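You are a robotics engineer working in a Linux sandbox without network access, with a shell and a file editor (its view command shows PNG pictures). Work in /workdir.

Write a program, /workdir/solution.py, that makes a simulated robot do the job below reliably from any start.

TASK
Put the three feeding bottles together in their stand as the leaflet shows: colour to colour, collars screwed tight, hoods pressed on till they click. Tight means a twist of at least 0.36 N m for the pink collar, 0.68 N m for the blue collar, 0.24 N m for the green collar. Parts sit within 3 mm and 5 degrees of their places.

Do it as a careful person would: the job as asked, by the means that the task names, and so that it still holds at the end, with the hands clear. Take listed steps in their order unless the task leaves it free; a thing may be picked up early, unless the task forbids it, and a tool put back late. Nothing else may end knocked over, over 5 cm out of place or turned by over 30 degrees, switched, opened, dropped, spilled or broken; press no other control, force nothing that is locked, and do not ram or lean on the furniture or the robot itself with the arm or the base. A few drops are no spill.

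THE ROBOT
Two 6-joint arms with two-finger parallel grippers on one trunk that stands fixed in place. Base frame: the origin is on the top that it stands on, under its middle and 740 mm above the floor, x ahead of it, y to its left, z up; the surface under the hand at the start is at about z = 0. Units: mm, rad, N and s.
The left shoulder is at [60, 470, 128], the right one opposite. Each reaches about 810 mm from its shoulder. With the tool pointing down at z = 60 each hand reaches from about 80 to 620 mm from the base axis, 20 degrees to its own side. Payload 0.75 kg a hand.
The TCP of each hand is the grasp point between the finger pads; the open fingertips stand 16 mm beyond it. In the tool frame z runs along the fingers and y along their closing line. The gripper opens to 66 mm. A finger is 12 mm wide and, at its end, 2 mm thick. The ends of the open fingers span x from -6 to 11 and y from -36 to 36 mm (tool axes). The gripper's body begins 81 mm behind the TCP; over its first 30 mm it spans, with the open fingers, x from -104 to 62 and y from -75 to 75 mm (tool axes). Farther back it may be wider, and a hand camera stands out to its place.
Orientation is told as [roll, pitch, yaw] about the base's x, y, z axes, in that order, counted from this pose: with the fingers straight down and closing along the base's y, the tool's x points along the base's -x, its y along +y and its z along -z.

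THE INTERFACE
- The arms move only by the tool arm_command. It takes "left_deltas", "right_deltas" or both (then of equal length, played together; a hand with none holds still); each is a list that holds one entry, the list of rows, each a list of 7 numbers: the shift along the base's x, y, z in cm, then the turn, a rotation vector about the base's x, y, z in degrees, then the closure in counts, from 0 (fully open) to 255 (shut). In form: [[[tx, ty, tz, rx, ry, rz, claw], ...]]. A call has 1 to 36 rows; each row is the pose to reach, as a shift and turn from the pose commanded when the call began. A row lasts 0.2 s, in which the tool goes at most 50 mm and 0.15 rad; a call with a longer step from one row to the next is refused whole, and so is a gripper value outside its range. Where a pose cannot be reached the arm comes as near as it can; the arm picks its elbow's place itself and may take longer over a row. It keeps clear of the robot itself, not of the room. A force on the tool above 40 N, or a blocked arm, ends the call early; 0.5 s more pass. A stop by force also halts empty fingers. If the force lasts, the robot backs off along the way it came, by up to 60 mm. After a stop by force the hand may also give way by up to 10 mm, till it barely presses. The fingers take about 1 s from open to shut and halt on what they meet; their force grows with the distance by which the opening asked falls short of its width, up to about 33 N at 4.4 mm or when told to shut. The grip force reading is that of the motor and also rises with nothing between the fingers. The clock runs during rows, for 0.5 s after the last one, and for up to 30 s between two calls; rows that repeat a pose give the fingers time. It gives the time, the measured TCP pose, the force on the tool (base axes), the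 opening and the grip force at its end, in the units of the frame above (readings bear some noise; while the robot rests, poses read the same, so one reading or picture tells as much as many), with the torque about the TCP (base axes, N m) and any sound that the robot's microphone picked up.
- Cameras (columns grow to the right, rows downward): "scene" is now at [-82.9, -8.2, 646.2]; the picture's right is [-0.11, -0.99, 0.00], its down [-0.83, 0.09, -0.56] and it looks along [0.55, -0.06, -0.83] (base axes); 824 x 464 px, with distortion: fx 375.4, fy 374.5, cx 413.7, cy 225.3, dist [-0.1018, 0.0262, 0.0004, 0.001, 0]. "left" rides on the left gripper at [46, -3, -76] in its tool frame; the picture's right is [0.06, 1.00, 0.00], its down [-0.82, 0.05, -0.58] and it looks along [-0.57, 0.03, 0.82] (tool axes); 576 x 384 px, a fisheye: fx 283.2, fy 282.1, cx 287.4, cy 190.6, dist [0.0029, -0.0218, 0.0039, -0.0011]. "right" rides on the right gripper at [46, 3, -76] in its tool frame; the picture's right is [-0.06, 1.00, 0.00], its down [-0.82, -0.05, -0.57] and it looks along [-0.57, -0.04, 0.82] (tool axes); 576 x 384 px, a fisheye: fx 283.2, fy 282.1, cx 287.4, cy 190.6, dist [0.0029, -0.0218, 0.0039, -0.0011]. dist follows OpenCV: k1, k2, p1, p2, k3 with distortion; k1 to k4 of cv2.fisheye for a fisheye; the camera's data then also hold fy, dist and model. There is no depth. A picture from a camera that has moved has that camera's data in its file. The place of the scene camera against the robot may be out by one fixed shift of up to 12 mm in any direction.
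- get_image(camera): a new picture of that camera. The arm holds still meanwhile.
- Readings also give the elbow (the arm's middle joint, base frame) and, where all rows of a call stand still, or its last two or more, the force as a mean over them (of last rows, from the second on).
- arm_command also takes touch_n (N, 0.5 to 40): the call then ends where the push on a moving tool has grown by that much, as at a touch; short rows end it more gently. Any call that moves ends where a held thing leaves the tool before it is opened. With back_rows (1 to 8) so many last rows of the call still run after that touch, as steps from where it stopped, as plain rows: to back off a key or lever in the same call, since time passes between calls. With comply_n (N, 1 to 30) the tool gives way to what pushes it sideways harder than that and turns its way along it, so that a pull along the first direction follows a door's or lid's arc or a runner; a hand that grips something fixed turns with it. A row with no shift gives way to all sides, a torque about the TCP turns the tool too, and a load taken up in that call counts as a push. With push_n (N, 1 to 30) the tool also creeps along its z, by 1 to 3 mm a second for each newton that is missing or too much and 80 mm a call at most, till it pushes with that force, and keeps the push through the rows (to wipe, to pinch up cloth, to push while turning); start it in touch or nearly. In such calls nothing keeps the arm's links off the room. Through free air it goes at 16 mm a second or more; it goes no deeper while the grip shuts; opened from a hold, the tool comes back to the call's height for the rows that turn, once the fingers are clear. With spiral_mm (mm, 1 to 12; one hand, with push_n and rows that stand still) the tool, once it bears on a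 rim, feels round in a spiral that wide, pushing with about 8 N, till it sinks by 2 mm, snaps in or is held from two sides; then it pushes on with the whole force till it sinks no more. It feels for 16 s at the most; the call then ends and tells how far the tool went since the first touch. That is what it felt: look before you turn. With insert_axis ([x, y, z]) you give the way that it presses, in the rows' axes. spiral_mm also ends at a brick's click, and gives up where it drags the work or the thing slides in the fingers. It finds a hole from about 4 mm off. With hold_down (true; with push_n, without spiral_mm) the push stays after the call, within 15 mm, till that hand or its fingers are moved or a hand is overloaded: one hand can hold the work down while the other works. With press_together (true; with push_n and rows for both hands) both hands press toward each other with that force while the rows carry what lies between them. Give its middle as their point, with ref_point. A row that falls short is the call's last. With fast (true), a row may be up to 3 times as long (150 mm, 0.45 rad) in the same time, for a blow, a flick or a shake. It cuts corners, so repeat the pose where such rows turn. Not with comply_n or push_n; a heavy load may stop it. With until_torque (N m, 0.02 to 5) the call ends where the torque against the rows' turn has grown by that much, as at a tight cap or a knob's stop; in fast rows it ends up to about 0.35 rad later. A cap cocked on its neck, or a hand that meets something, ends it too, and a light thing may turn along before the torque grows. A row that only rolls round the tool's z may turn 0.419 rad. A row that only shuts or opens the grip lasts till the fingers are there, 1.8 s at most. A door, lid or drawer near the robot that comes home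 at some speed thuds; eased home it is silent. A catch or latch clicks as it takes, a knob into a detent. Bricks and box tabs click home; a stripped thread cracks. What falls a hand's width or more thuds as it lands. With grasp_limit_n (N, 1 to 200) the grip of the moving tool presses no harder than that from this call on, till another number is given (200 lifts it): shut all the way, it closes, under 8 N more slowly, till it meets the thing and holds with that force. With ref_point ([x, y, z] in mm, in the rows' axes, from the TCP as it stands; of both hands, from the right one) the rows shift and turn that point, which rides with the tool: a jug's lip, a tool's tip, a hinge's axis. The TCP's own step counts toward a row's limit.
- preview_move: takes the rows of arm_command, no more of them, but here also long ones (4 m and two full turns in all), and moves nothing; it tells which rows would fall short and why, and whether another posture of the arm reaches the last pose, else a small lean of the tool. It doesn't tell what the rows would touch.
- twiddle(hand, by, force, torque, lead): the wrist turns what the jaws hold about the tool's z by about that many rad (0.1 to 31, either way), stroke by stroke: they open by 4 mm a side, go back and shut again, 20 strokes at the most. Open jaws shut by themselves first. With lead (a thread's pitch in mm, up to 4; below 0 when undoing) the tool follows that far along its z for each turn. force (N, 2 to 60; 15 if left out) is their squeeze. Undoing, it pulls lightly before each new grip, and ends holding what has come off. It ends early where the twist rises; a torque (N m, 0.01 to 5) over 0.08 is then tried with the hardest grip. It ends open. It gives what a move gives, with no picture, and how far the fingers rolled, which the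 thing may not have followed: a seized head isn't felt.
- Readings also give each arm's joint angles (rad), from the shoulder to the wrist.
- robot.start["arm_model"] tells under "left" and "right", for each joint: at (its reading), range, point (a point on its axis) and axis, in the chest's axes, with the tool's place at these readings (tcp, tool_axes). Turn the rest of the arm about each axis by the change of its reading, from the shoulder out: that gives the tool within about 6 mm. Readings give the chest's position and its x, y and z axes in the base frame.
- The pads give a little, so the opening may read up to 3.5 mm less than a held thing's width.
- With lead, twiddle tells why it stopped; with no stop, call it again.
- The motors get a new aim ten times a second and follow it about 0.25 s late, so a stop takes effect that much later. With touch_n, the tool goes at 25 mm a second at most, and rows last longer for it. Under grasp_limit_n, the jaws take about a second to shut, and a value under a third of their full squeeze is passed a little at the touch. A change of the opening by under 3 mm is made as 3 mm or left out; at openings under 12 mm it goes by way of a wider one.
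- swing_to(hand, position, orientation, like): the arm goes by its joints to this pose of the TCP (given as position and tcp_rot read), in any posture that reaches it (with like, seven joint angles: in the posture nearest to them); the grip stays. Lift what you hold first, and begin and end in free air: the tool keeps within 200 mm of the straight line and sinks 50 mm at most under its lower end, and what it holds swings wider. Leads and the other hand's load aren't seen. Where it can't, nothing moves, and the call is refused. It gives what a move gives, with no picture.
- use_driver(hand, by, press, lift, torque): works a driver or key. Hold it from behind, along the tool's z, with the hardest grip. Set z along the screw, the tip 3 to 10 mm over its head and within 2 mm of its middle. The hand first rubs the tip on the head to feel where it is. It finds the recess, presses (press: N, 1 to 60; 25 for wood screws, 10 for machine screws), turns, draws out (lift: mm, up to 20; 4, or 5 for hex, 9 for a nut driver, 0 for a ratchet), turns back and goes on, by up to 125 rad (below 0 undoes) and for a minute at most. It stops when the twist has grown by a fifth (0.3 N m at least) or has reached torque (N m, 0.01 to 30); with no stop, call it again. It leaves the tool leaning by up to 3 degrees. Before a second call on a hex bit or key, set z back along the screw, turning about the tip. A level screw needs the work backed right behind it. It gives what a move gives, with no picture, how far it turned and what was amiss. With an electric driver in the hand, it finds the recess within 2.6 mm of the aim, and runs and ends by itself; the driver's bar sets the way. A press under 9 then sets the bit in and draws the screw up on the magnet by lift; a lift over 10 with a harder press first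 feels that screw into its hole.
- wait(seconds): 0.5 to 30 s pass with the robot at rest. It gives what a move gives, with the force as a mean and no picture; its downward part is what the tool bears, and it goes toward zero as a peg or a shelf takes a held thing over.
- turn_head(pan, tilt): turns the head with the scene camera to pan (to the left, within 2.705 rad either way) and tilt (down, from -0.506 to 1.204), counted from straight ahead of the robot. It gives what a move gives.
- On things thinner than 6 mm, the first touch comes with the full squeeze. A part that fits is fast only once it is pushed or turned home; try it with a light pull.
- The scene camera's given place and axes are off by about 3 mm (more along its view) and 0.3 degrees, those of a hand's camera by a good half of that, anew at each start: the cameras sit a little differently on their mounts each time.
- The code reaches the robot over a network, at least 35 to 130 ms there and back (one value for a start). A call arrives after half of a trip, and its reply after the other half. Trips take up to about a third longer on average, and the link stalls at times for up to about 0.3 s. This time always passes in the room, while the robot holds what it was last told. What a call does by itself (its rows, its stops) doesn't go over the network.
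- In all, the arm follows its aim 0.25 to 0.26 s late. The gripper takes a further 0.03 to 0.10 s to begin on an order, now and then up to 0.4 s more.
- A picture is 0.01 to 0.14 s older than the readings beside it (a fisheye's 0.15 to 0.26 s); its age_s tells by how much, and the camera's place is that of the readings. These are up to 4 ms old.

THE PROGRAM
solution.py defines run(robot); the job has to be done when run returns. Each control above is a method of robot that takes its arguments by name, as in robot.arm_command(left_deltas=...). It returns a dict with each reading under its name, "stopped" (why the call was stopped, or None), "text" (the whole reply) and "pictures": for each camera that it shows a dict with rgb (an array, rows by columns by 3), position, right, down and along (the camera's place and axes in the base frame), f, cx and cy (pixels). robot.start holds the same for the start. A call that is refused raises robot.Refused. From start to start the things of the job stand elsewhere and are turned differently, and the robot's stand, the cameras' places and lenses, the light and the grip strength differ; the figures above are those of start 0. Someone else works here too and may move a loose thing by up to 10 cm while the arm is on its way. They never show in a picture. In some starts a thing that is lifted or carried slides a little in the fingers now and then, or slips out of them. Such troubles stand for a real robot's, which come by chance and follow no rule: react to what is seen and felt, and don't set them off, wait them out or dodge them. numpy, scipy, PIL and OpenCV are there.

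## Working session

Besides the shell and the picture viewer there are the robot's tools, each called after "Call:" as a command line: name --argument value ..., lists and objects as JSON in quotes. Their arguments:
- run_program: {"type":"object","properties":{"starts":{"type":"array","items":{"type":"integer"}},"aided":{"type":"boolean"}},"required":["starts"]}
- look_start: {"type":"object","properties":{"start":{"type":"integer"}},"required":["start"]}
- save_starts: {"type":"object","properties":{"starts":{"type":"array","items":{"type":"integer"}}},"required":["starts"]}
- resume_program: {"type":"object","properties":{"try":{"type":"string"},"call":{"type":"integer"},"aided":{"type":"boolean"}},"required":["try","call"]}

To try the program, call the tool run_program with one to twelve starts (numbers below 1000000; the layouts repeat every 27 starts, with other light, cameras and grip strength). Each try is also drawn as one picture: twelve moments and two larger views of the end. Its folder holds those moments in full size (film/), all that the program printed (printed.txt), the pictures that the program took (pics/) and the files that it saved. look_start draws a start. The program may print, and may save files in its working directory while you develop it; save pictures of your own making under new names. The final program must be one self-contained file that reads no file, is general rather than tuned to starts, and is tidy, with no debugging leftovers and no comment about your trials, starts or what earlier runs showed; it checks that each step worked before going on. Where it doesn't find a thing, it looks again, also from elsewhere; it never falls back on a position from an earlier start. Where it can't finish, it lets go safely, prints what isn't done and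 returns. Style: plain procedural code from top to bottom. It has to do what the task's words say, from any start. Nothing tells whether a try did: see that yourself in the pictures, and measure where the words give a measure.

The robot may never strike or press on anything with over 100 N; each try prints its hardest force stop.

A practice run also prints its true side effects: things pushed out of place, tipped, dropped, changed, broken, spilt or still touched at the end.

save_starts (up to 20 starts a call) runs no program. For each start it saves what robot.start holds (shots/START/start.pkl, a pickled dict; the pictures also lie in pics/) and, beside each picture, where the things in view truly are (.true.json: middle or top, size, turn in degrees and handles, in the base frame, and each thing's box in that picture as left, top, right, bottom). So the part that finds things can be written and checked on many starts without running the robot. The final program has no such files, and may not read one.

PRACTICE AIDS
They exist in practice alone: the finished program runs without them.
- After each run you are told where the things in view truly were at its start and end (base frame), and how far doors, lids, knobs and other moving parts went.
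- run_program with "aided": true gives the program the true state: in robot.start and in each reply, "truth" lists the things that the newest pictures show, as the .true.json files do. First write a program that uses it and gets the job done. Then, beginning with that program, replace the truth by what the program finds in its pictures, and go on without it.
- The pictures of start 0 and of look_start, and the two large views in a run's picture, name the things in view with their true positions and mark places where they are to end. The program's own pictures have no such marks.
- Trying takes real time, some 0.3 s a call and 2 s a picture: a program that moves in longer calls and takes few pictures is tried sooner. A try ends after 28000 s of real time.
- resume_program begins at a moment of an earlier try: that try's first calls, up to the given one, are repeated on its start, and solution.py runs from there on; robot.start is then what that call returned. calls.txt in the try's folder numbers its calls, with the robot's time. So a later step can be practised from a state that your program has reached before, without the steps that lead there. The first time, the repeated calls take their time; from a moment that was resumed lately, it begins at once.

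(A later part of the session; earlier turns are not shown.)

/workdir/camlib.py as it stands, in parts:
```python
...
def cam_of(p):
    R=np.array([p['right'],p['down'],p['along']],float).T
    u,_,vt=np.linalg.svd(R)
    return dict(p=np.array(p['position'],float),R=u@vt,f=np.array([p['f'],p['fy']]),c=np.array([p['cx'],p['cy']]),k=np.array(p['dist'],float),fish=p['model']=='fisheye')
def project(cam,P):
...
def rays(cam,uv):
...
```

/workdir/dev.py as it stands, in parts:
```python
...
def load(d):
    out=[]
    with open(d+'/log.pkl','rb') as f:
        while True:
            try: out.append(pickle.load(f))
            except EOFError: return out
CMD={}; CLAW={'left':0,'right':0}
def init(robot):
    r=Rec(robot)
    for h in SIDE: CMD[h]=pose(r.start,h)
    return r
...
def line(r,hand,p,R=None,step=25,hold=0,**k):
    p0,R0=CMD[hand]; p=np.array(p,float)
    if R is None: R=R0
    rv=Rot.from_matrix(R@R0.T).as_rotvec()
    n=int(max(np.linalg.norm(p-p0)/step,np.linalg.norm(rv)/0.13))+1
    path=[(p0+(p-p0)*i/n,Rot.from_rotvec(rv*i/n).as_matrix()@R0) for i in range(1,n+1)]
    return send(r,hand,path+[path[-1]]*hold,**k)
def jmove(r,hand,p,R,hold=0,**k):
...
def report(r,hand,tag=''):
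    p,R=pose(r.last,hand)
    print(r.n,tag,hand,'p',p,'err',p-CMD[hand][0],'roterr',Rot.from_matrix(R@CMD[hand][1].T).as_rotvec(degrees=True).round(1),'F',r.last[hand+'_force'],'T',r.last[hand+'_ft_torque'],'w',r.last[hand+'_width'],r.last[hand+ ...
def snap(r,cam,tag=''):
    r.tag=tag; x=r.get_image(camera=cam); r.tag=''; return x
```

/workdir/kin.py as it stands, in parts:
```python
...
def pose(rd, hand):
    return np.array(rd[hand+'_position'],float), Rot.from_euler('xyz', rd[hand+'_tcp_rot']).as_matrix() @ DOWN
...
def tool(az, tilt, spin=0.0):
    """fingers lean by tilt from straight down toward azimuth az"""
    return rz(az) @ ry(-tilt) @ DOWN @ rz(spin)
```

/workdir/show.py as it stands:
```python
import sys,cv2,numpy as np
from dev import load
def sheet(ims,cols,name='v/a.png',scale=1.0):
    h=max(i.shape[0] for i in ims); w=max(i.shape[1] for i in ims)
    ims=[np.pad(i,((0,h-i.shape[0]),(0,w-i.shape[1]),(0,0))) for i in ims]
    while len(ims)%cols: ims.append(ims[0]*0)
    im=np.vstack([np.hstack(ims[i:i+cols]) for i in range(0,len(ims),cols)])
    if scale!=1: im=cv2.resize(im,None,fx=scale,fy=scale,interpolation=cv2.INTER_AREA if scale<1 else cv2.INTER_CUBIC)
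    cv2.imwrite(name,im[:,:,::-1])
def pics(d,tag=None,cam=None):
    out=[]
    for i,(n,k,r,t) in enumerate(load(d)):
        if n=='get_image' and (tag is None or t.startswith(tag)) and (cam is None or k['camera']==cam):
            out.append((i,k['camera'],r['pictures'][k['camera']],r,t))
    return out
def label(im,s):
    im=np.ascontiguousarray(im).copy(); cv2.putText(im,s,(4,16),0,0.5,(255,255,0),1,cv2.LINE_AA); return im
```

View /workdir/v/a.png

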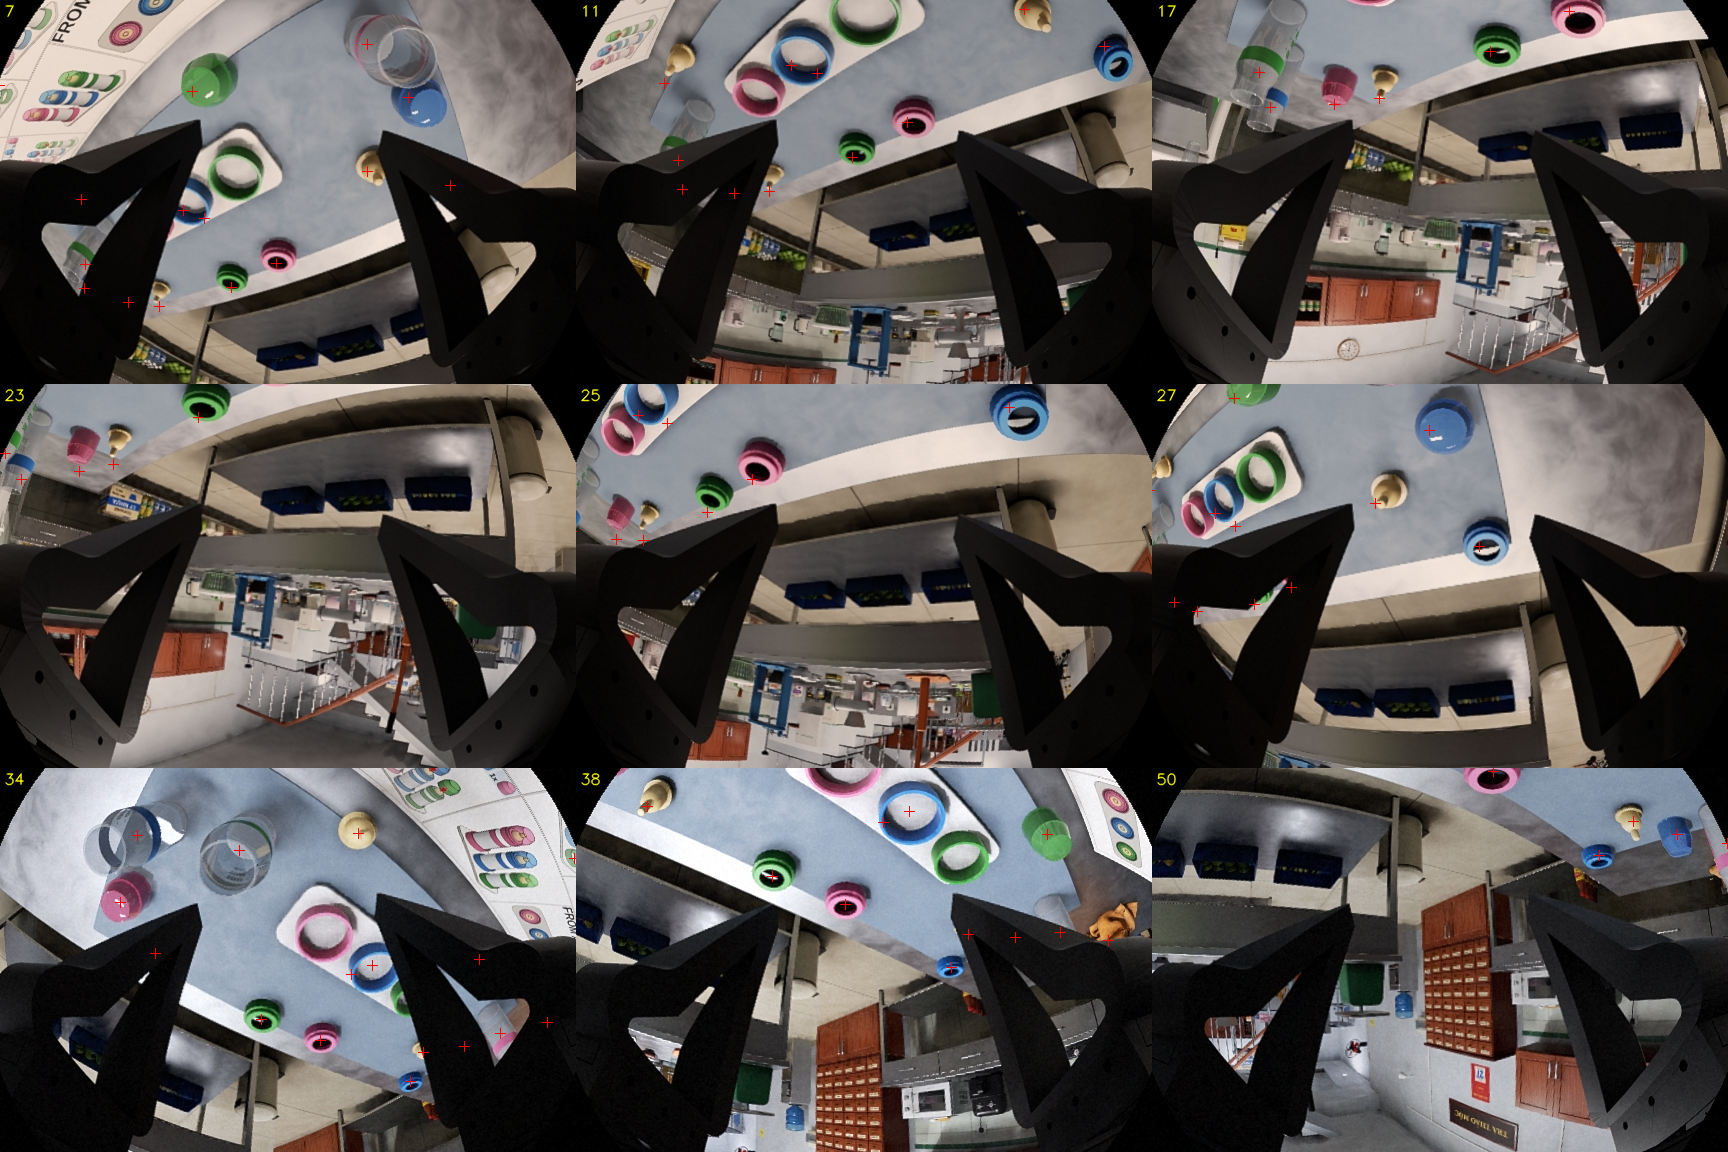

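```bash
cd /workdir; cat > solution.py <<'EOF'
import sys; sys.path.insert(0,'/workdir')
from dev import *
def run(robot):
    r=init(robot)
    d=np.radians
    def go(h,p,az,t):
        p=np.array(p,float); R=tool(d(az),d(t))
        jmove(r,h,p,R,hold=1)
        line(r,h,CMD[h][0]+p-pose(r.last,h)[0],hold=2); report(r,h)
    def view(h,c,az,t,back,z,tag):
        p=np.array([c[0]-back*np.cos(d(az)),c[1]-back*np.sin(d(az)),z])
        go(h,p,az,t); snap(r,h,tag)
    jmove(r,'left',[300,480,280],tool(0,0),hold=2)
    h='right'
    view(h,(523,-338),16,20,20,200,'hood')
    view(h,(523,-338),16,20,20,100,'hood')
    view(h,(523,-338),16,45,30,50,'hood')
    view(h,(523,-338),16,45,30,150,'hood')
    view(h,(602,-260),30,30,10,110,'teat')
    view(h,(602,-260),35,45,5,50,'teat')
    view(h,(602,-260),35,45,10,200,'teat')
    view(h,(448,-187),36,30,40,220,'bottle')
    view(h,(448,-187),36,50,50,140,'bottle')
    view(h,(448,-187),36,50,70,75,'bottle')
    view(h,(448,-187),36,50,70,220,'bottle')
    view(h,(381,-472),0,0,30,200,'lying')
    view(h,(381,-472),0,0,30,100,'lying')
    view(h,(381,-472),0,0,30,250,'lying')
    h='left'
    view(h,(600,275),-20,30,20,230,'collar')
    view(h,(600,275),-20,20,10,100,'collar')
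    view(h,(600,275),-40,40,10,60,'collar')
    view(h,(600,275),-20,30,20,230,'collar')
    view(h,(458,3),-45,30,60,200,'stand')
    view(h,(458,3),-45,35,40,90,'stand')
    view(h,(458,3),-45,45,60,70,'stand')
EOF
```

```text
(no output)
```

Call:
run_program --starts '[21]' --aided true

```text
start 21: the program ran to its end; ended at 76 s after 64 calls; force stops 0; side effects: none; picture: runs/005_start21/film.png
truly, at the start (base frame, mm): bottle stand middle [458.0, 3.0, 24.0], turned 15.0 degrees; pink feeding bottle middle [415.0, 287.0, 71.0], turned -152.0 degrees; latex teat middle [602.0, -260.0, 31.0], turned 90.0 degrees; blue feeding bottle middle [381.0, -472.0, 27.0], turned 0.0 degrees; latex teat middle [636.0, -114.0, 31.0], turned -57.0 degrees; green feeding bottle middle [448.0, -187.0, 71.0], turned -152.0 degrees; latex teat middle [637.0, 17.0, 31.0], turned 143.0 degrees; pink collar middle [507.0, 175.0, 20.0], turned 90.0 degrees; pink hood middle [523.0, -338.0, 32.0], turned -60.0 degrees; blue collar middle [600.0, 275.0, 20.0], turned 39.0 degrees; blue hood middle [513.0, 309.0, 32.0], turned -104.0 degrees; green collar middle [554.0, -172.0, 20.0], turned 43.0 degrees; green hood middle [381.0, 176.0, 32.0], turned -164.0 degrees; bottle leaflet middle [197.0, -40.0, 133.0], turned 92.0 degrees; bottle mat middle [502.0, -20.0, 4.0], turned 90.0 degrees; orange t-shirt middle [313.0, 508.0, 32.0], its own corners (two of the hem, then the upper outer ends) [[317.0, 429.0, 1.0], [309.0, 501.0, 1.0], [411.0, 557.0, 1.0], [236.0, 453.0, 1.0]], the middle of its top edge [336.0, 592.0, 5.0], 20% lying open
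truly, at the end (base frame, mm): bottle stand middle [458.0, 3.0, 24.0], turned 15.0 degrees; pink feeding bottle middle [415.0, 287.0, 71.0], turned -152.0 degrees; latex teat middle [602.0, -260.0, 31.0], turned 90.0 degrees; blue feeding bottle middle [381.0, -472.0, 27.0], turned 0.0 degrees; latex teat middle [636.0, -114.0, 31.0], turned -57.0 degrees; green feeding bottle middle [448.0, -187.0, 71.0], turned -152.0 degrees; latex teat middle [637.0, 17.0, 31.0], turned 143.0 degrees; pink collar middle [507.0, 175.0, 20.0], turned 90.0 degrees; pink hood middle [523.0, -338.0, 32.0], turned -61.0 degrees; blue collar middle [600.0, 273.0, 20.0], turned 40.0 degrees; blue hood middle [513.0, 309.0, 32.0], turned -104.0 degrees; green collar middle [554.0, -172.0, 20.0], turned 43.0 degrees; green hood middle [381.0, 176.0, 32.0], turned -164.0 degrees; bottle mat middle [502.0, -20.0, 4.0], turned 90.0 degrees; bottle leaflet middle [197.0, -40.0, 133.0], turned 92.0 degrees
T [0.18, -0.02, -0.14] w 66.0 0.0
12  right p [ 494.  -347.3  149.6] err [ -2.424  -5.062 -11.8  ] roterr [-1.   1.3 -0.6] F [0.7, -0.4, -4.0] T [0.0, -0.05, 0.01] w 66.0 0.0
15  right p [ 594.1 -264.5  110. ] err [-3.079 -6.1   -7.2  ] roterr [-0.7  0.2 -0.4] F [-6.1, -2.3, -0.3] T [0.04, -0.07, 0.05] w 66.0 0.1
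18  right p [ 597.9 -261.6   49.7] err [-0.308  3.936  1.2  ] roterr [-0.  -0.3 -0. ] F [-0.6, 0.5, 2.8] T [0.02, 0.07, 0.0] w 66.0 0.1
21  right p [ 595.4 -265.   200.5] err [  0.683   0.272 -18.7  ] roterr [-1.2  1.5 -0.4] F [0.9, -0.2, -2.8] T [0.0, -0.08, 0.03] w 66.0 0.0
24  right p [ 414.2 -212.2  216.2] err [ 1.721 -2.377 -9.4  ] roterr [-1.3  0.5 -0.4] F [1.5, 1.0, -1.8] T [0.04, -0.06, 0.06] w 66.0 0.0
27  right p [ 408.1 -217.2  139.6] err [ 1.002 -1.721 -1.7  ] roterr [-1.  -0.1 -0.5] F [3.3, 1.0, -1.6] T [-0.02, -0.08, 0.03] w 66.0 0.1
30  right p [ 391.2 -228.4   75.5] err [-0.138  0.59   3.5  ] roterr [ 0.  -0.4 -0.4] F [1.1, -0.5, 2.9] T [-0.02, 0.11, -0.01] w 66.0 0.1
33  right p [ 391.7 -228.5  219.7] err [ -0.638  -2.21  -10.1  ] roterr [-0.9  0.9 -0.7] F [0.0, 0.7, -2.7] T [0.06, -0.02, -0.01] w 66.0 0.1
36  right p [ 350.2 -472.7  199.5] err [-4.1  2.   1.7] roterr [-0.8  0.2  0. ] F [-3.9, 0.0, -2.2] T [-0.04, 0.05, -0.05] w 66.0 0.0
39  right p [ 351.3 -472.4   99. ] err [ 0.  -1.1  4.9] roterr [-0.7 -0.6  0.3] F [0.6, -0.1, 2.0] T [0.04, 0.02, 0.03] w 66.0 0.1
42  right p [ 351.1 -473.   250.2] err [ 0.6 -2.2 -4.8] roterr [-0.8  1.  -0.2] F [0.7, -0.5, -2.3] T [0.03, -0.07, 0.0] w 66.0 0.1
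45  left p [583.2 282.2 229.2] err [ 3.188  0.819 -2.   ] roterr [-0.5  0.9 -0.4] F [1.3, -0.2, 1.1] T [0.08, 0.07, -0.02] w 66.0 0.1
48  left p [589.8 278.6  99.4] err [-1.206  2.06   1.6  ] roterr [-0.7  0.2 -0.2] F [-0.9, -0.3, 1.4] T [0.01, 0.08, -0.07] w 66.0 0.2
51  left p [587.9 284.5  53.1] err [ -7.779   0.444 -14.5  ] roterr [-0.4  2.3 -1.2] F [-0.8, -0.1, -3.1] T [0.01, -0.03, 0.05] w 66.0 0.0
54  left p [581.  282.3 228.4] err [  1.788   2.419 -17.2  ] roterr [-0.2  2.3 -0.6] F [0.2, 0.3, -3.1] T [-0.06, -0.12, -0.06] w 66.0 0.0
57  left p [415.6  48.2 203.4] err [-1.347  7.047 -4.3  ] roterr [ 0.2  1.1 -0.5] F [-3.3, 4.7, -2.3] T [-0.09, -0.03, -0.06] w 66.0 0.0
60  left p [429.5  33.1  88.9] err [0.569 4.531 0.7  ] roterr [-0.   0.4 -0.4] F [-0.4, 1.0, 1.6] T [0.07, 0.07, -0.01] w 66.0 0.0
63  left p [414.   48.3  64.7] err [ -0.647   7.247 -17.3  ] roterr [ 1.   1.9 -0.3] F [0.7, 0.2, -3.5] T [-0.09, -0.04, 0.01] w 66.0 0.1
```

```bash
cd /workdir; python3 -c "
from show import *
P=pics('runs/005_start21')
sheet([label(p['rgb'][:256,48:528],str(i)+t) for i,c,p,r,t in P if i not in (4,13,22,34,43,46,55)],4,scale=1)
"
```

```text
(no output)
```

View /workdir/v/a.png

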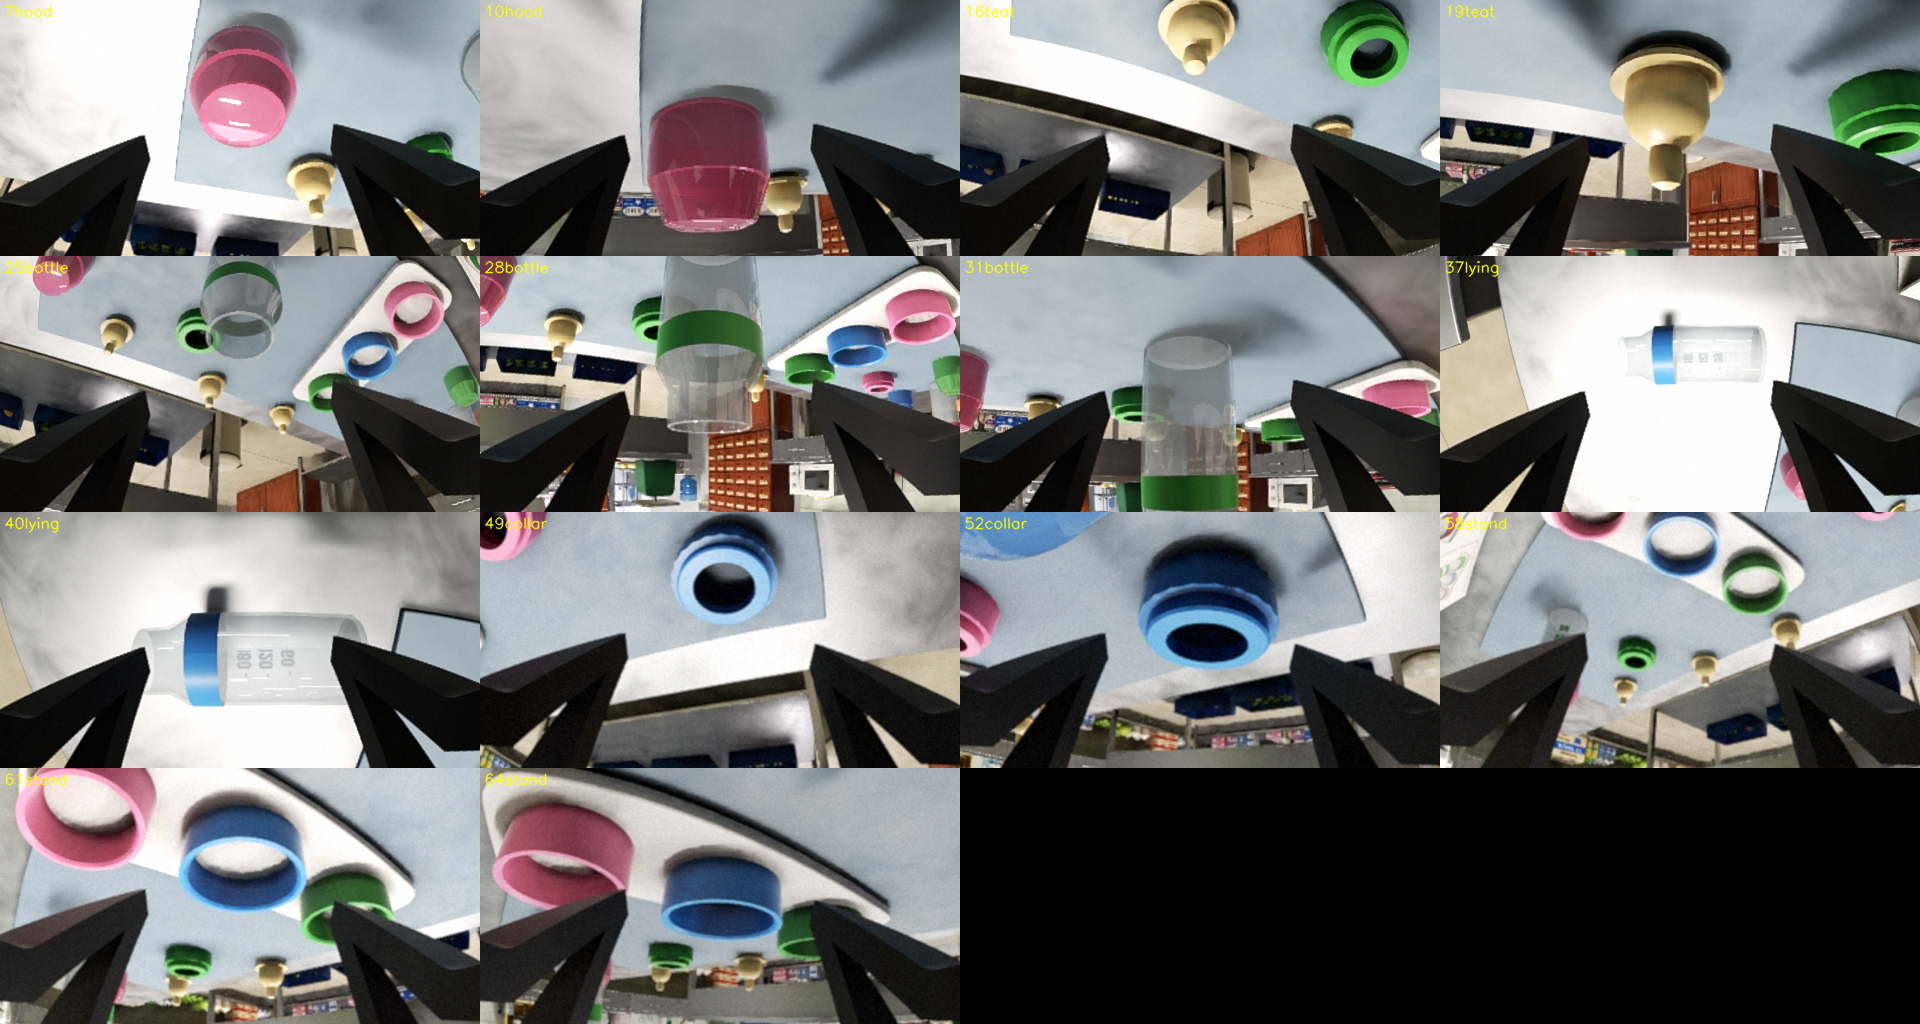

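```bash
cd /workdir; python3 -c "
from show import *
from camlib import *
P={i:p for i,c,p,r,t in pics('runs/005_start21')}
def persp(p,uv,half,n=520,flip=True):
    cam=cam_of(p); d=rays(cam,np.array(uv,float))
    x=np.cross(d,[0,0,1.]); x/=np.linalg.norm(x); y=np.cross(d,x)
    a=np.linspace(-half,half,n); X,Y=np.meshgrid(a,a)
    u=project(cam,cam['p']+d+X[...,None]*x+Y[...,None]*y).astype(np.float32)
    im=cv2.remap(p['rgb'],u[...,0],u[...,1],cv2.INTER_CUBIC)
    return (255*(im/255.)**0.75).astype(np.uint8)
sheet([persp(P[19],(276,115),0.32),persp(P[10],(277,165),0.32),persp(P[52],(297,100),0.32),persp(P[28],(278,110),0.36),persp(P[64],(290,130),0.32),persp(P[37],(298,98),0.32)],3)
"
```

```text
(no output)
```

View /workdir/v/a.png

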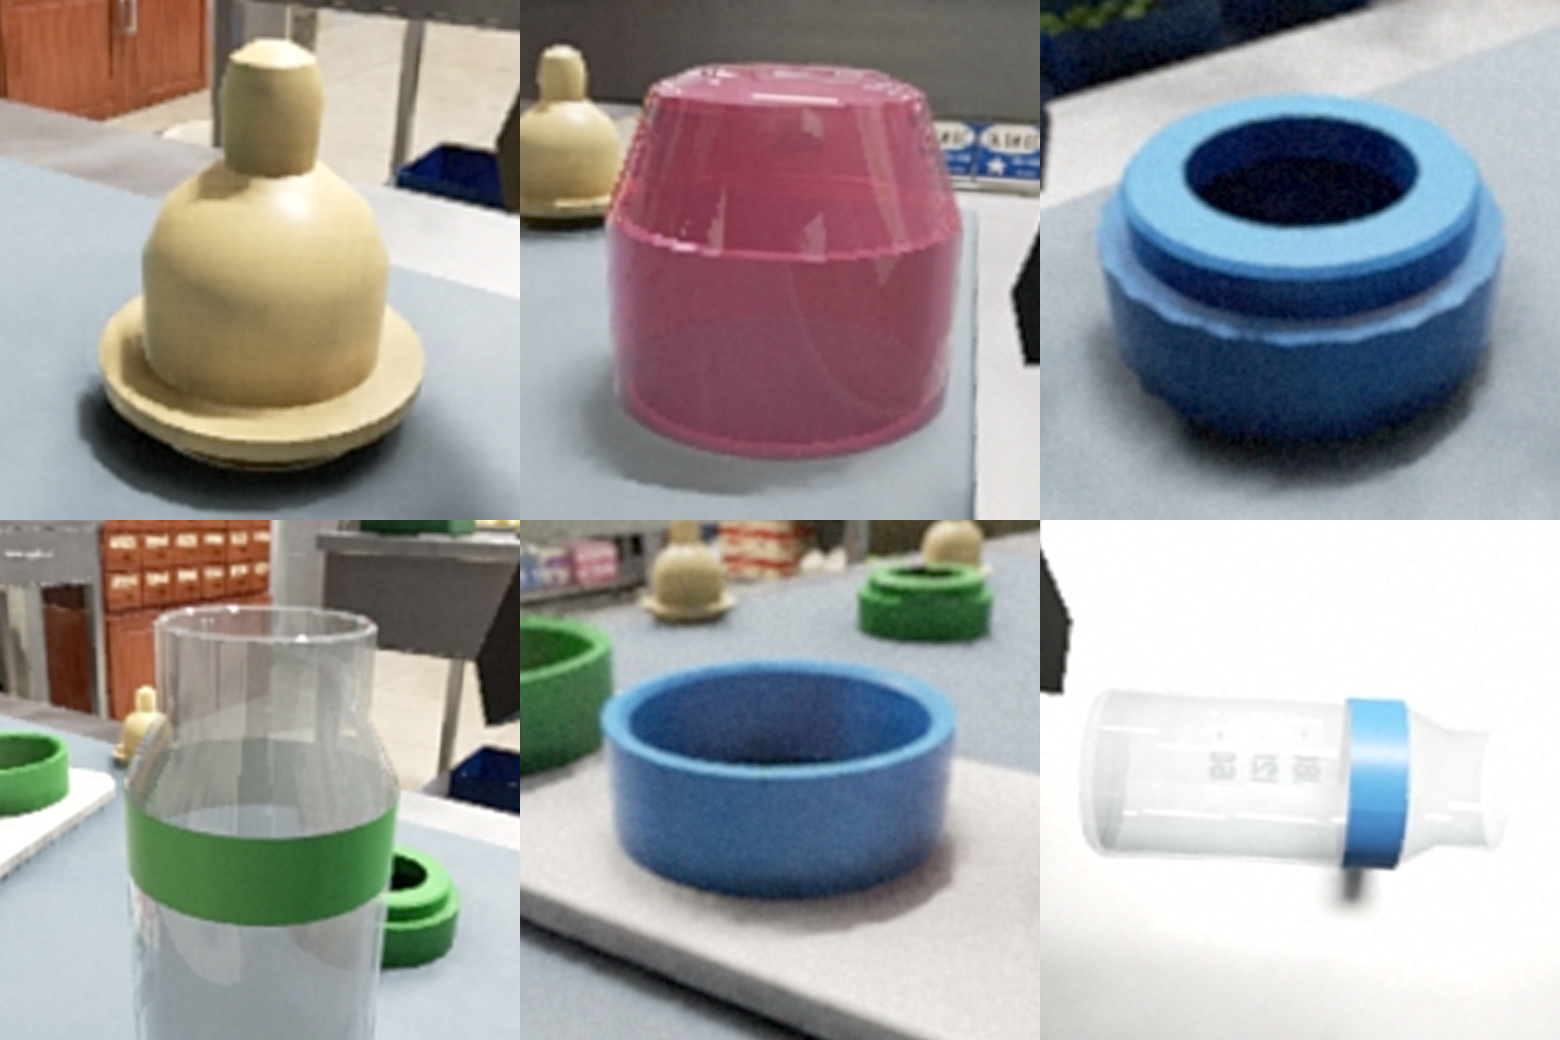

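```bash
cd /workdir; cat > vis.py <<'EOF'
import numpy as np, cv2
from scipy.spatial.transform import Rotation as Rot
from camlib import *
PROFILE = {
 'collar': [(22,0),(27.6,0),(27.6,15),(25,15),(25,23),(16,23),(16,17),(22,17)],
 'hood': [(0,0),(27,0),(27,29),(22,46),(12,48.5),(0,48.5)],
 'teat': [(0,0),(17,0),(17,4),(20.5,4),(20.5,7),(14.5,7),(14.5,21),(12.5,27),(8,31),(5,33),(5.5,40),(5,43.5),(2.5,46),(0,46)],
 'ring': [(28.5,8),(32.5,8),(32.5,32),(28.5,32)],
 'band': [(27.3,78),(27.3,94)],
}
def unit(v): return v/np.linalg.norm(v,axis=-1,keepdims=True)
def frame(axis):
    x=unit(np.cross([0,1.,0] if abs(axis[1])<0.9 else [1.,0,0],axis))
    return np.array([x,np.cross(axis,x),axis]).T
SOLID={}
def inside(kind,P):
    if kind not in SOLID:
        g=np.zeros((600,160),np.uint8)
        pr=PROFILE[kind] if kind!='band' else [(0,PROFILE[kind][0][1])]+PROFILE[kind]+[(0,PROFILE[kind][1][1])]
        cv2.fillPoly(g,[np.round((np.array(pr)+[0,2])*4).astype(np.int32)],1)
        SOLID[kind]=cv2.erode(g,np.ones((3,3),np.uint8)).astype(bool)
    r=np.minimum(np.hypot(P[...,0],P[...,1])*4+.5,159).astype(int)
    z=np.clip((P[...,2]+2)*4+.5,0,599).astype(int)
    return SOLID[kind][z,r]
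def outline(kind,eye,step=2.5,prof=None):
    """Points, tangents and outward directions of the part's outline, in its own frame."""
    V=np.array(prof if prof is not None else PROFILE[kind],float); closed=kind!='band'
    D=np.roll(V,-1,0)-V
    N=unit(np.stack([D[:,1],-D[:,0]],1))
    rho,phi=np.hypot(eye[0],eye[1]),np.arctan2(eye[1],eye[0])
    pts,tan,out=[],[],[]
    for i,(r,z) in enumerate(V):
        if r>0:
            a=phi+np.linspace(0,2*np.pi,max(8,int(2*np.pi*r/step)),endpoint=False)
            u=np.stack([np.cos(a),np.sin(a),0*a],1)
            face=lambda n:n[0]*(u@eye-r)+n[1]*(eye[2]-z)>0
            if closed:
                keep=(face(N[i-1])!=face(N[i]))&(D[i-1,0]*D[i,1]-D[i-1,1]*D[i,0]>0); n=N[i-1]+N[i]
            else:
                keep=(u@eye-r)>0.12*rho; n=np.array([0,2*i-1.])
            u=u[keep]
            pts.append(u*r+[0,0,z]); tan.append(np.stack([-u[:,1],u[:,0],u[:,2]],1)); out.append(u*n[0]+[0,0,n[1]])
        if (closed or i==0) and N[i,0]>0.05:
            c=(r*N[i,0]-N[i,1]*(eye[2]-z))/(N[i,0]*rho+1e-9)
            if abs(c)<1:
                m=max(1,int(np.linalg.norm(D[i])/step)); t=(np.arange(m)+.5)/m
                for a in (phi+np.arccos(c),phi-np.arccos(c)):
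                    u=np.array([np.cos(a),np.sin(a),0]); d=u*D[i,0]+[0,0,D[i,1]]
                    pts.append(u*r+[0,0,z]+t[:,None]*d); tan.append(np.tile(unit(d),(m,1))); out.append(np.tile(u*N[i,0]+[0,0,N[i,1]],(m,1)))
    pts,tan,out=map(np.concatenate,(pts,tan,out))
    if closed:
        s=np.arange(1.0,70,1.5); s=np.concatenate([s,-s])
        keep=~inside(kind,(pts+0.3*unit(out))[:,None]+unit(eye-pts)[:,None]*s[:,None]).any(1)
        pts,tan,out=pts[keep],tan[keep],out[keep]
    return pts,tan,out
def colour_maps(rgb):
    I=cv2.GaussianBlur(rgb.astype(np.float32),(0,0),0.7)
    R,G,B=I[...,0],I[...,1],I[...,2]
    top=I.max(2)+25
    ramp=lambda x,a,b:np.clip((x-a)/(b-a),0,1)
    return dict(rgb=I,
      pink=ramp((R-G)/top,0.08,0.22)*ramp((B-G)/top,-0.04,0.03),
      green=ramp((G-np.maximum(R,B))/top,0.04,0.2),
      blue=ramp((B-R)/top,0.2,0.42)*ramp((B-G)/top,0.02,0.08),
      latex=ramp((G-B)/top,0.06,0.17)*ramp((R-G)/top,-0.03,0.02)*ramp((R-G)/top,0.3,0.2))
def sample(im,uv):
    uv=np.asarray(uv,np.float32); flat=uv.reshape(-1,uv.shape[-2],2)
    return cv2.remap(im,flat[...,0],flat[...,1],cv2.INTER_LINEAR,borderMode=cv2.BORDER_REPLICATE).reshape(uv.shape[:-1]+im.shape[2:])
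def seen_outline(cam,th,others=(),prof=None):
    F=frame(th['axis']); eye=(cam['p']-th['pos'])@F
    step=np.clip(2.0*np.linalg.norm(eye)/cam['f'][0],1.5,4)
    pts,tan,out=outline(th['kind'],eye,step,prof)
    P=pts@F.T+th['pos']
    u=project(cam,P); t=unit(project(cam,P+0.1*tan@F.T)-u+1e-9)
    n=np.stack([t[:,1],-t[:,0]],1)
    n*=np.sign(np.sum(n*(project(cam,P+0.1*out@F.T)-u),1))[:,None]
    h,w=cam['free'].shape
    keep=(u[:,0]>2)&(u[:,0]<w-3)&(u[:,1]>2)&(u[:,1]<h-3)
    keep[keep]=cam['free'][np.round(u[keep,1]).astype(int),np.round(u[keep,0]).astype(int)]
    d=unit(cam['p']-P)
    for o in others:
        if o is th or not keep.any(): continue
        G=frame(o['axis']); mid=o['pos']+o['axis']*np.mean(np.array(PROFILE[o['kind']])[:,1])
        s=np.sum((mid-P)*d,1); near=np.linalg.norm(P+s[:,None]*d-mid,axis=1)<45
        if not near.any(): continue
        s=s[:,None]+np.arange(-42,42,2.0)
        hit=inside(o['kind'],(P[:,None]+s[...,None]*d[:,None]-o['pos'])@G)
        keep&=~(hit&((s>1)|(o['colour']==th['colour']))).any(1)
    return pts[keep],u[keep],n[keep]
def find_edges(cam,colour,u,n,reach):
    t=np.arange(-reach-2.5,reach+2.6,0.5)
    uv=u[:,None]+t[:,None]*n[:,None]
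    I=sample(cam['maps']['rgb'],uv); m=sample(cam['maps'][colour],uv)
    g=np.linalg.norm(I[:,2:]-I[:,:-2],axis=2)[:,3:-3]
    drop=np.clip(m[:,:-8]-m[:,8:],0,1); t=t[4:-4]
    peak=(g[:,1:-1]>=g[:,:-2])&(g[:,1:-1]>g[:,2:])
    score=peak*(drop*np.minimum(g,30)**0.5*np.exp(-0.5*(t/reach)**2))[:,1:-1]
    j=score.argmax(1)+1; i=np.arange(len(u))
    a,b,c=g[i,j-1],g[i,j],g[i,j+1]
    off=t[j]+0.25*(a-c)/np.minimum(a-2*b+c,-1e-6)
    w=drop[i,j]*np.minimum(b/12,1)*(score.max(1)>0)
    return np.where(w>0.15,off,0),np.where(w>0.15,np.minimum(w*1.5,1),0)
def best_shift(cam,colour,u,n,reach):
    m=cv2.GaussianBlur(cam['maps'][colour],(0,0),1.2)
    a=np.arange(-reach,reach+1,2.0); S=np.stack(np.meshgrid(a,a),-1).reshape(-1,1,2)
    sc=(sample(m,u-2*n+S)-sample(m,u+2*n+S)).mean(1)
    j=(sc*np.exp(-0.3*(S[:,0]**2).sum(1)/reach**2)).argmax()
    return S[j,0],sc[j]
def draw(cam,things,im,scale=1,col=(255,255,0)):
    for th in things:
        _,u,n=seen_outline(cam,th,things)
        for x in u: cv2.circle(im,tuple(np.round(((x+.5)*scale-.5)*16).astype(int)),8,col,-1,cv2.LINE_AA,4)
    return im
EOF
cat > cal.py <<'EOF'
import json
from show import *
from vis import *
from kin import *
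from scipy.optimize import least_squares
np.set_printoptions(precision=2,suppress=True,linewidth=200)
Z=np.array([0,0,1.])
def truth_things(T,flat_only=True):
    out=[]
    for t in T:
        n=t['name']
        if 'size' not in t: continue
        c=np.array(t['centre'],float)
        if t.get('tilt') and flat_only: continue
        z0=t['foot_top_z'][0]; base=np.array([c[0],c[1],z0])
        if n=='bottle stand':
            d=np.array([np.cos(np.radians(t['yaw'])),np.sin(np.radians(t['yaw'])),0])
            for k,col in ((-1,'pink'),(0,'blue'),(1,'green')): out.append(dict(kind='ring',colour=col,pos=base+80*k*d,axis=Z))
        elif n=='latex teat': out.append(dict(kind='teat',colour='latex',pos=base,axis=Z))
        elif n.endswith('feeding bottle'): out.append(dict(kind='band',colour=n.split()[0],pos=base,axis=Z))
        elif n.split()[1] in('collar','hood'): out.append(dict(kind=n.split()[1],colour=n.split()[0],pos=base,axis=Z))
    return out
def start_truth(s):
    seen={}
    for c in ['scene','left','right']:
        for t in json.load(open(f'shots/{s}/pics/000_{c}.true.json'))['things']: seen.setdefault((t['name'],tuple(t.get('centre',[0]))),t)
    return list(seen.values())
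FM=np.ones((384,576),np.uint8)
cv2.fillPoly(FM,[np.array([(0,150),(200,112),(208,150),(135,384),(0,384)]),np.array([(576,160),(380,114),(372,150),(430,384),(576,384)])],0)
yy,xx=np.mgrid[:384,:576]; FM[np.hypot(xx-287,yy-190)>285]=0
def view(p):
    cam=cam_of(p); cam['maps']=colour_maps(p['rgb']); cam['free']=FM.astype(bool) if cam['fish'] else np.ones(p['rgb'].shape[:2],bool); cam['rgb']=p['rgb']
    return cam
def moved(cam,x):
    c=dict(cam); c['p']=cam['p']+x[:3]; c['R']=Rot.from_rotvec(x[3:6]/200).as_matrix()@cam['R']; return c
def pnp(cam0,things,reach=36,x=None):
    if x is None:
        obs=[]
        for th in things:
            pts,u,n=seen_outline(cam0,th,things)
            if len(u)<15: continue
            s,sc=best_shift(cam0,th['colour'],u,n,reach)
            P=pts.mean(0)@frame(th['axis']).T+th['pos']
            if sc>0.35: obs.append((P,project(cam0,P)+s))
        if len(obs)<1: return None
        P=np.array([o[0] for o in obs]); U=np.array([o[1] for o in obs])
        x=np.zeros(6)
        for fs in (8,3): x=least_squares(lambda x:np.concatenate([((project(moved(cam0,x),P)-U)).ravel(),x/10]),x,loss='cauchy',f_scale=fs).x
    for reach in (7,5,3,2,2):
        cam=moved(cam0,x); P=[];U=[];N=[];W=[];cnt=0
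        for th in things:
            pts,u,n=seen_outline(cam,th,things)
            if len(u)<10: continue
            off,w=find_edges(cam,th['colour'],u,n,reach); cnt+=w.sum()>10
            P.append(pts@frame(th['axis']).T+th['pos']); U.append(u+off[:,None]*n); N.append(n); W.append(w)
        P,U,N,W=map(np.concatenate,(P,U,N,W))
        f=lambda x:np.concatenate([W*np.sum((project(moved(cam0,x),P)-U)*N,1),x/30])
        r=least_squares(f,x,loss='cauchy',f_scale=reach/4); x=r.x
    return x,cnt,np.sqrt(np.median(r.fun[:-6][W>0.5]**2)),np.linalg.inv(r.jac.T@r.jac)
EOF
python3 -c "
from cal import *
T=truth_things(start_truth(21))
P={i:p for i,c,p,r,t in pics('runs/005_start21')}
ims=[]
for i in (19,10,52,28,64,16):
    cam=view(P[i]); x,cnt,e,C=pnp(cam,T); print(i,x,cnt,e)
    im=cv2.resize(P[i]['rgb'][:220,90:490],None,fx=2,fy=2,interpolation=cv2.INTER_CUBIC)
    big=cv2.resize(P[i]['rgb'],None,fx=2,fy=2,interpolation=cv2.INTER_CUBIC)
    ims.append(draw(moved(cam,x),T,big,2)[:440,180:980])
sheet(ims,2)
"
```

```text
19 [-3.06  5.36 -0.26 -8.23 -4.19 -3.65] 2 0.39697440283812385
10 [-1.18  1.36 -2.26 -6.19  3.63  7.08] 2 0.345476359735183
52 [ 4.6  -2.37  2.91  5.09  2.92 -3.93] 3 0.40516604405095746
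28 [ 1.21  5.03 -0.77 -2.2  -5.72  6.4 ] 11 0.5357805940819551
64 [10.07  0.47  0.52 -0.43  0.32 -5.85] 6 0.519986881806686
16 [ 3.82  5.5  -2.04 -5.67 -3.05  3.92] 3 0.36760762865857044
```

View /workdir/v/a.png

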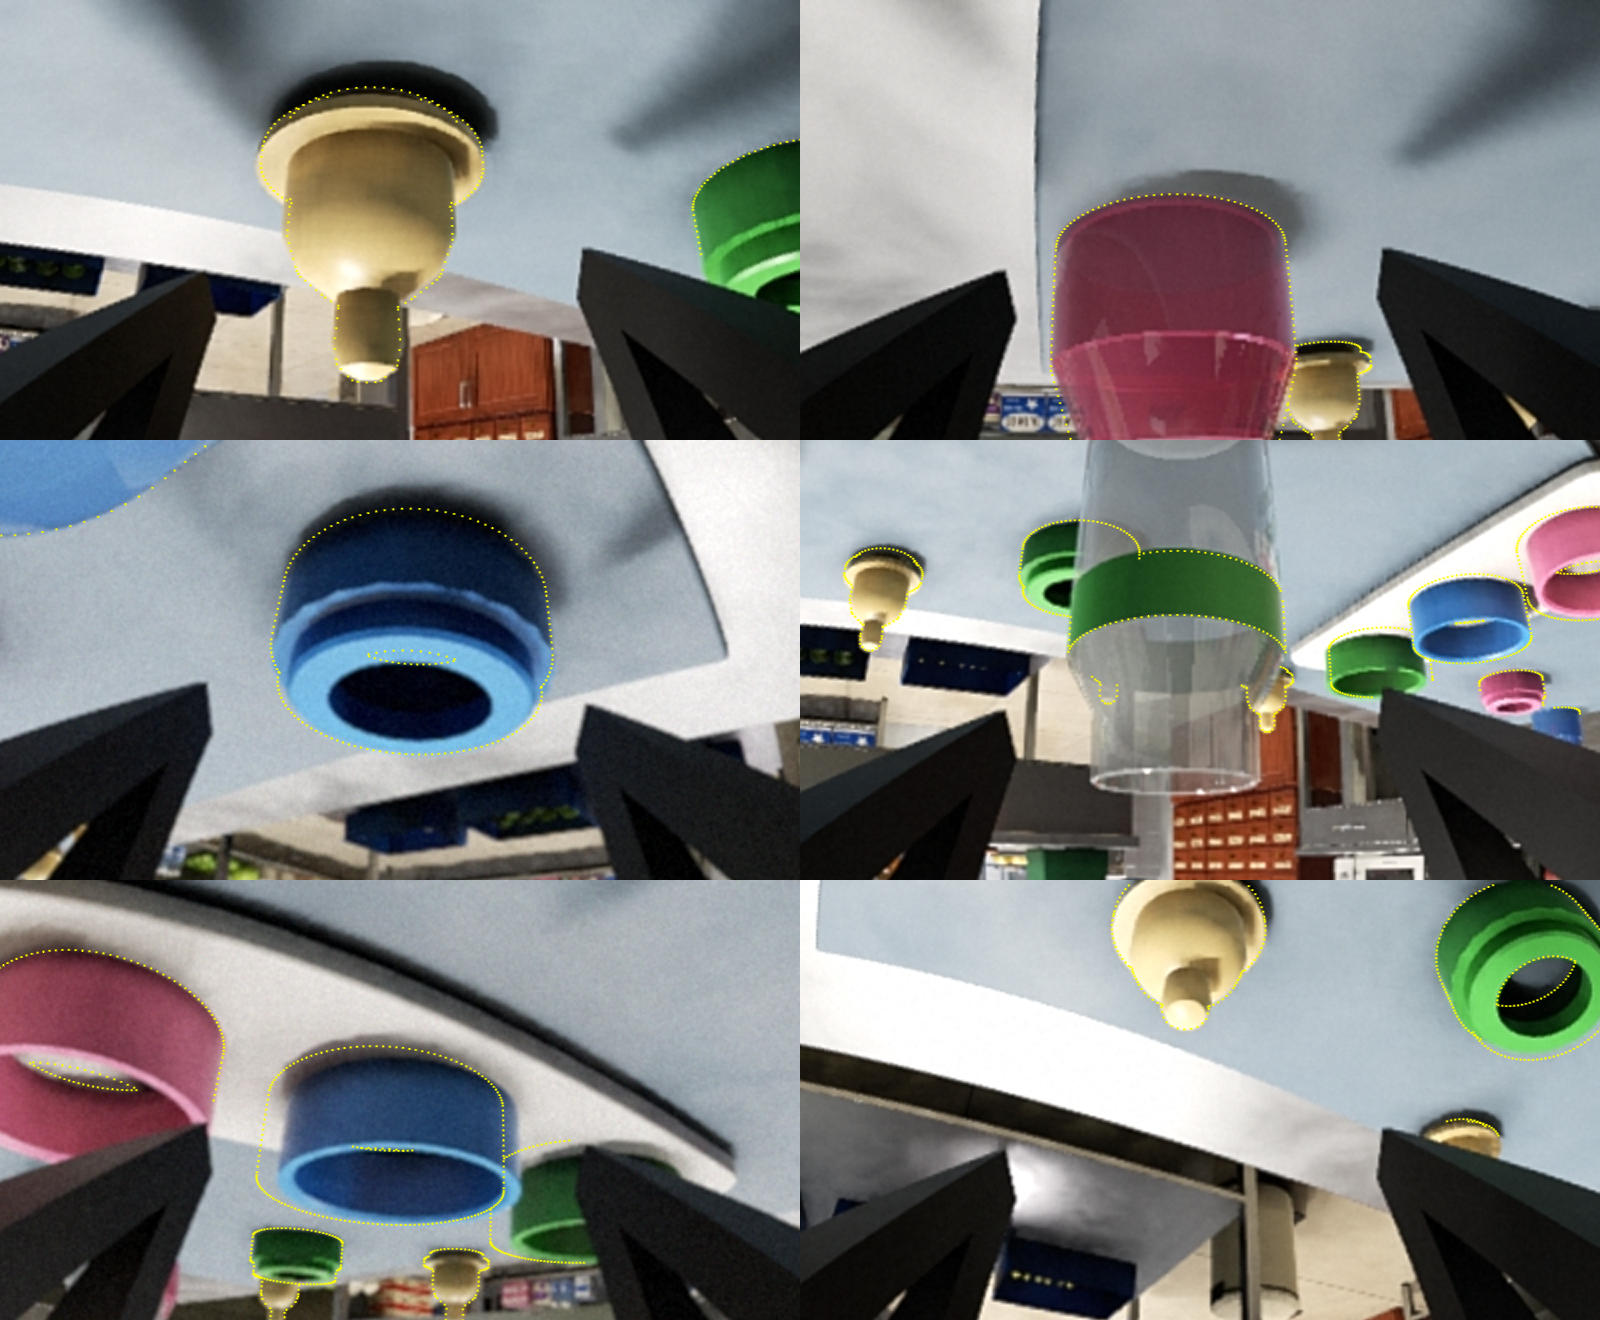

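```bash
cd /workdir; sed -i 's/base+80\*k\*d/base+SP*k*d/; s/^Z=np.array/SP=85\nZ=np.array/' cal.py; cat > prof.py <<'EOF'
from cal import *
import vis, scipy.sparse as sp, scipy.sparse.linalg as spl, pickle
views=[]; worlds={}
for s,d in ((21,'runs/005_start21'),(12,'runs/004_start12')):
    worlds[s]=truth_things(start_truth(s))
    for i,c,p,r,t in pics(d):
        if t=='shape': continue
        cam=view(p); res=pnp(cam,worlds[s])
        if res is None: continue
        x,cnt,e,C=res; print(s,i,c,x,cnt,round(e,2))
        if cnt>=2 and e<0.7: views.append([s,i,c,moved(cam,x),cam])
P0={k:np.array(v,float) for k,v in PROFILE.items()}
for w in worlds.values():
    for th in w: th['pos0']=th['pos'].copy()
for it in range(6):
    idx={};n=0
    for k in P0: idx[k]=n; n+=2*len(P0[k])
    for w in worlds.values():
        for th in w: th['i']=n; n+=2
    blocks=[];rs=[]
    N=n+6*len(views); H=np.zeros((N,N)); b=np.zeros(N); allr={k:[] for k in P0}
    for vi,(s,i,c,cam,_) in enumerate(views):
        for th in worlds[s]:
            pts,u,nn=seen_outline(cam,th,worlds[s])
            if len(u)<10: continue
            off,w=find_edges(cam,th['colour'],u,nn,3 if it<3 else 2)
            allr[th['kind']]+=list(off[w>.5])
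            w=w/(1+(off/0.8)**2)
            Pw=pts+th['pos']
            G=np.stack([np.sum((project(cam,Pw+0.01*e)-u)*nn,1)/0.01 for e in np.eye(3)],1)
            J=np.zeros((len(u),N))
            J[:,th['i']:th['i']+2]=G[:,:2]
            J[:,n+6*vi:n+6*vi+3]=-G; J[:,n+6*vi+3:n+6*vi+6]=-np.cross(Pw-cam['p'],G)/200
            V=np.array(PROFILE[th['kind']],float); rzp=np.stack([np.hypot(pts[:,0],pts[:,1]),pts[:,2]],1)
            D=np.roll(V,-1,0)-V
            t=np.clip(np.sum((rzp[:,None]-V)*D,2)/np.sum(D*D,1),0,1); j=np.linalg.norm(V+t[...,None]*D-rzp[:,None],axis=2).argmin(1); t=t[np.arange(len(u)),j]
            gr=np.sum(G[:,:2]*unit(pts[:,:2]),1); a=np.arange(len(u))
            for jj,tt in ((j,1-t),((j+1)%len(V),t)):
                J[a,idx[th['kind']]+2*jj]+=tt*gr; J[a,idx[th['kind']]+2*jj+1]+=tt*G[:,2]
            H+=J.T@(J*w[:,None]); b+=J.T@(w*off)
    for k in P0:
        V=np.array(PROFILE[k],float); wv=np.full(V.shape,2.0); wv[P0[k]==0]=1e5
        a=idx[k]+np.arange(V.size); H[a,a]+=wv.ravel(); b[a]+=wv.ravel()*(P0[k]-V).ravel()
    for w in worlds.values():
        for th in w:
            a=th['i']+np.arange(2); ww=100 if th['kind']!='ring' or th['colour']=='blue' else 2; H[a,a]+=ww; b[a]+=ww*(th['pos0']-th['pos'])[:2]
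    a=np.arange(n,N); H[a,a]+=0.01
    dx=np.linalg.solve(H,b)
    for k in P0: PROFILE[k]=[tuple(v) for v in np.array(PROFILE[k],float)+dx[idx[k]:idx[k]+2*len(P0[k])].reshape(-1,2)]
    SOLID.clear()
    for w in worlds.values():
        for th in w: th['pos']=th['pos']+[*dx[th['i']:th['i']+2],0]
    for vi,v in enumerate(views): v[3]=moved(v[3],dx[n+6*vi:n+6*vi+6])
    print(it,{k:(round(float(np.median(v)),2),round(float(np.median(np.abs(v))),2)) for k,v in allr.items()})
for k in P0: print(k,[(round(float(a),1),round(float(b),1)) for a,b in PROFILE[k]])
for w in worlds.values():
    print([(th['kind'],(th['pos']-th['pos0'])[:2].round(1).tolist()) for th in w])
pickle.dump([(s,i,c,v['p'],v['R'],v0['p'],v0['R']) for s,i,c,v,v0 in views],open('poses.pkl','wb'))
EOF
time python3 prof.py
```

```text
21 4 right [ 3.9   4.66 -2.41 -6.03 -4.22  3.44] 6 0.4
21 7 right [ 5.72  3.6   1.84 -5.38  0.98  4.92] 2 0.36
21 10 right [-1.18  1.36 -2.26 -6.19  3.63  7.08] 2 0.35
21 13 right [ 4.09  4.57  1.02 -4.96 -3.61  5.29] 8 0.63
21 16 right [ 3.54  5.93 -1.67 -6.25 -2.9   3.38] 3 0.31
21 19 right [-3.06  5.36 -0.26 -8.23 -4.19 -3.65] 2 0.4
21 22 right [-2.34  2.13 -2.56 -4.36 -6.04  0.75] 6 0.4
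21 25 right [ 1.62  5.09 -2.59 -4.35 -7.08  3.89] 10 0.48
21 28 right [ 1.2   4.98 -0.9  -2.28 -5.96  6.46] 11 0.54
21 31 right [-3.85  2.89 -3.03 -6.91  1.15  6.89] 6 0.52
21 34 right [ 3.34  3.93 -0.6  -2.98 -5.97  4.97] 13 0.52Traceback (most recent call last):
  File "/workdir/prof.py", line 8, in <module>
    cam=view(p); res=pnp(cam,worlds[s])
                     ~~~^^^^^^^^^^^^^^^
  File "/workdir/cal.py", line 57, in pnp
    P,U,N,W=map(np.concatenate,(P,U,N,W))
    ^^^^^^^
ValueError: need at least one array to concatenate

real	0m3.052s
user	0m3.093s
sys	0m0.193s
```

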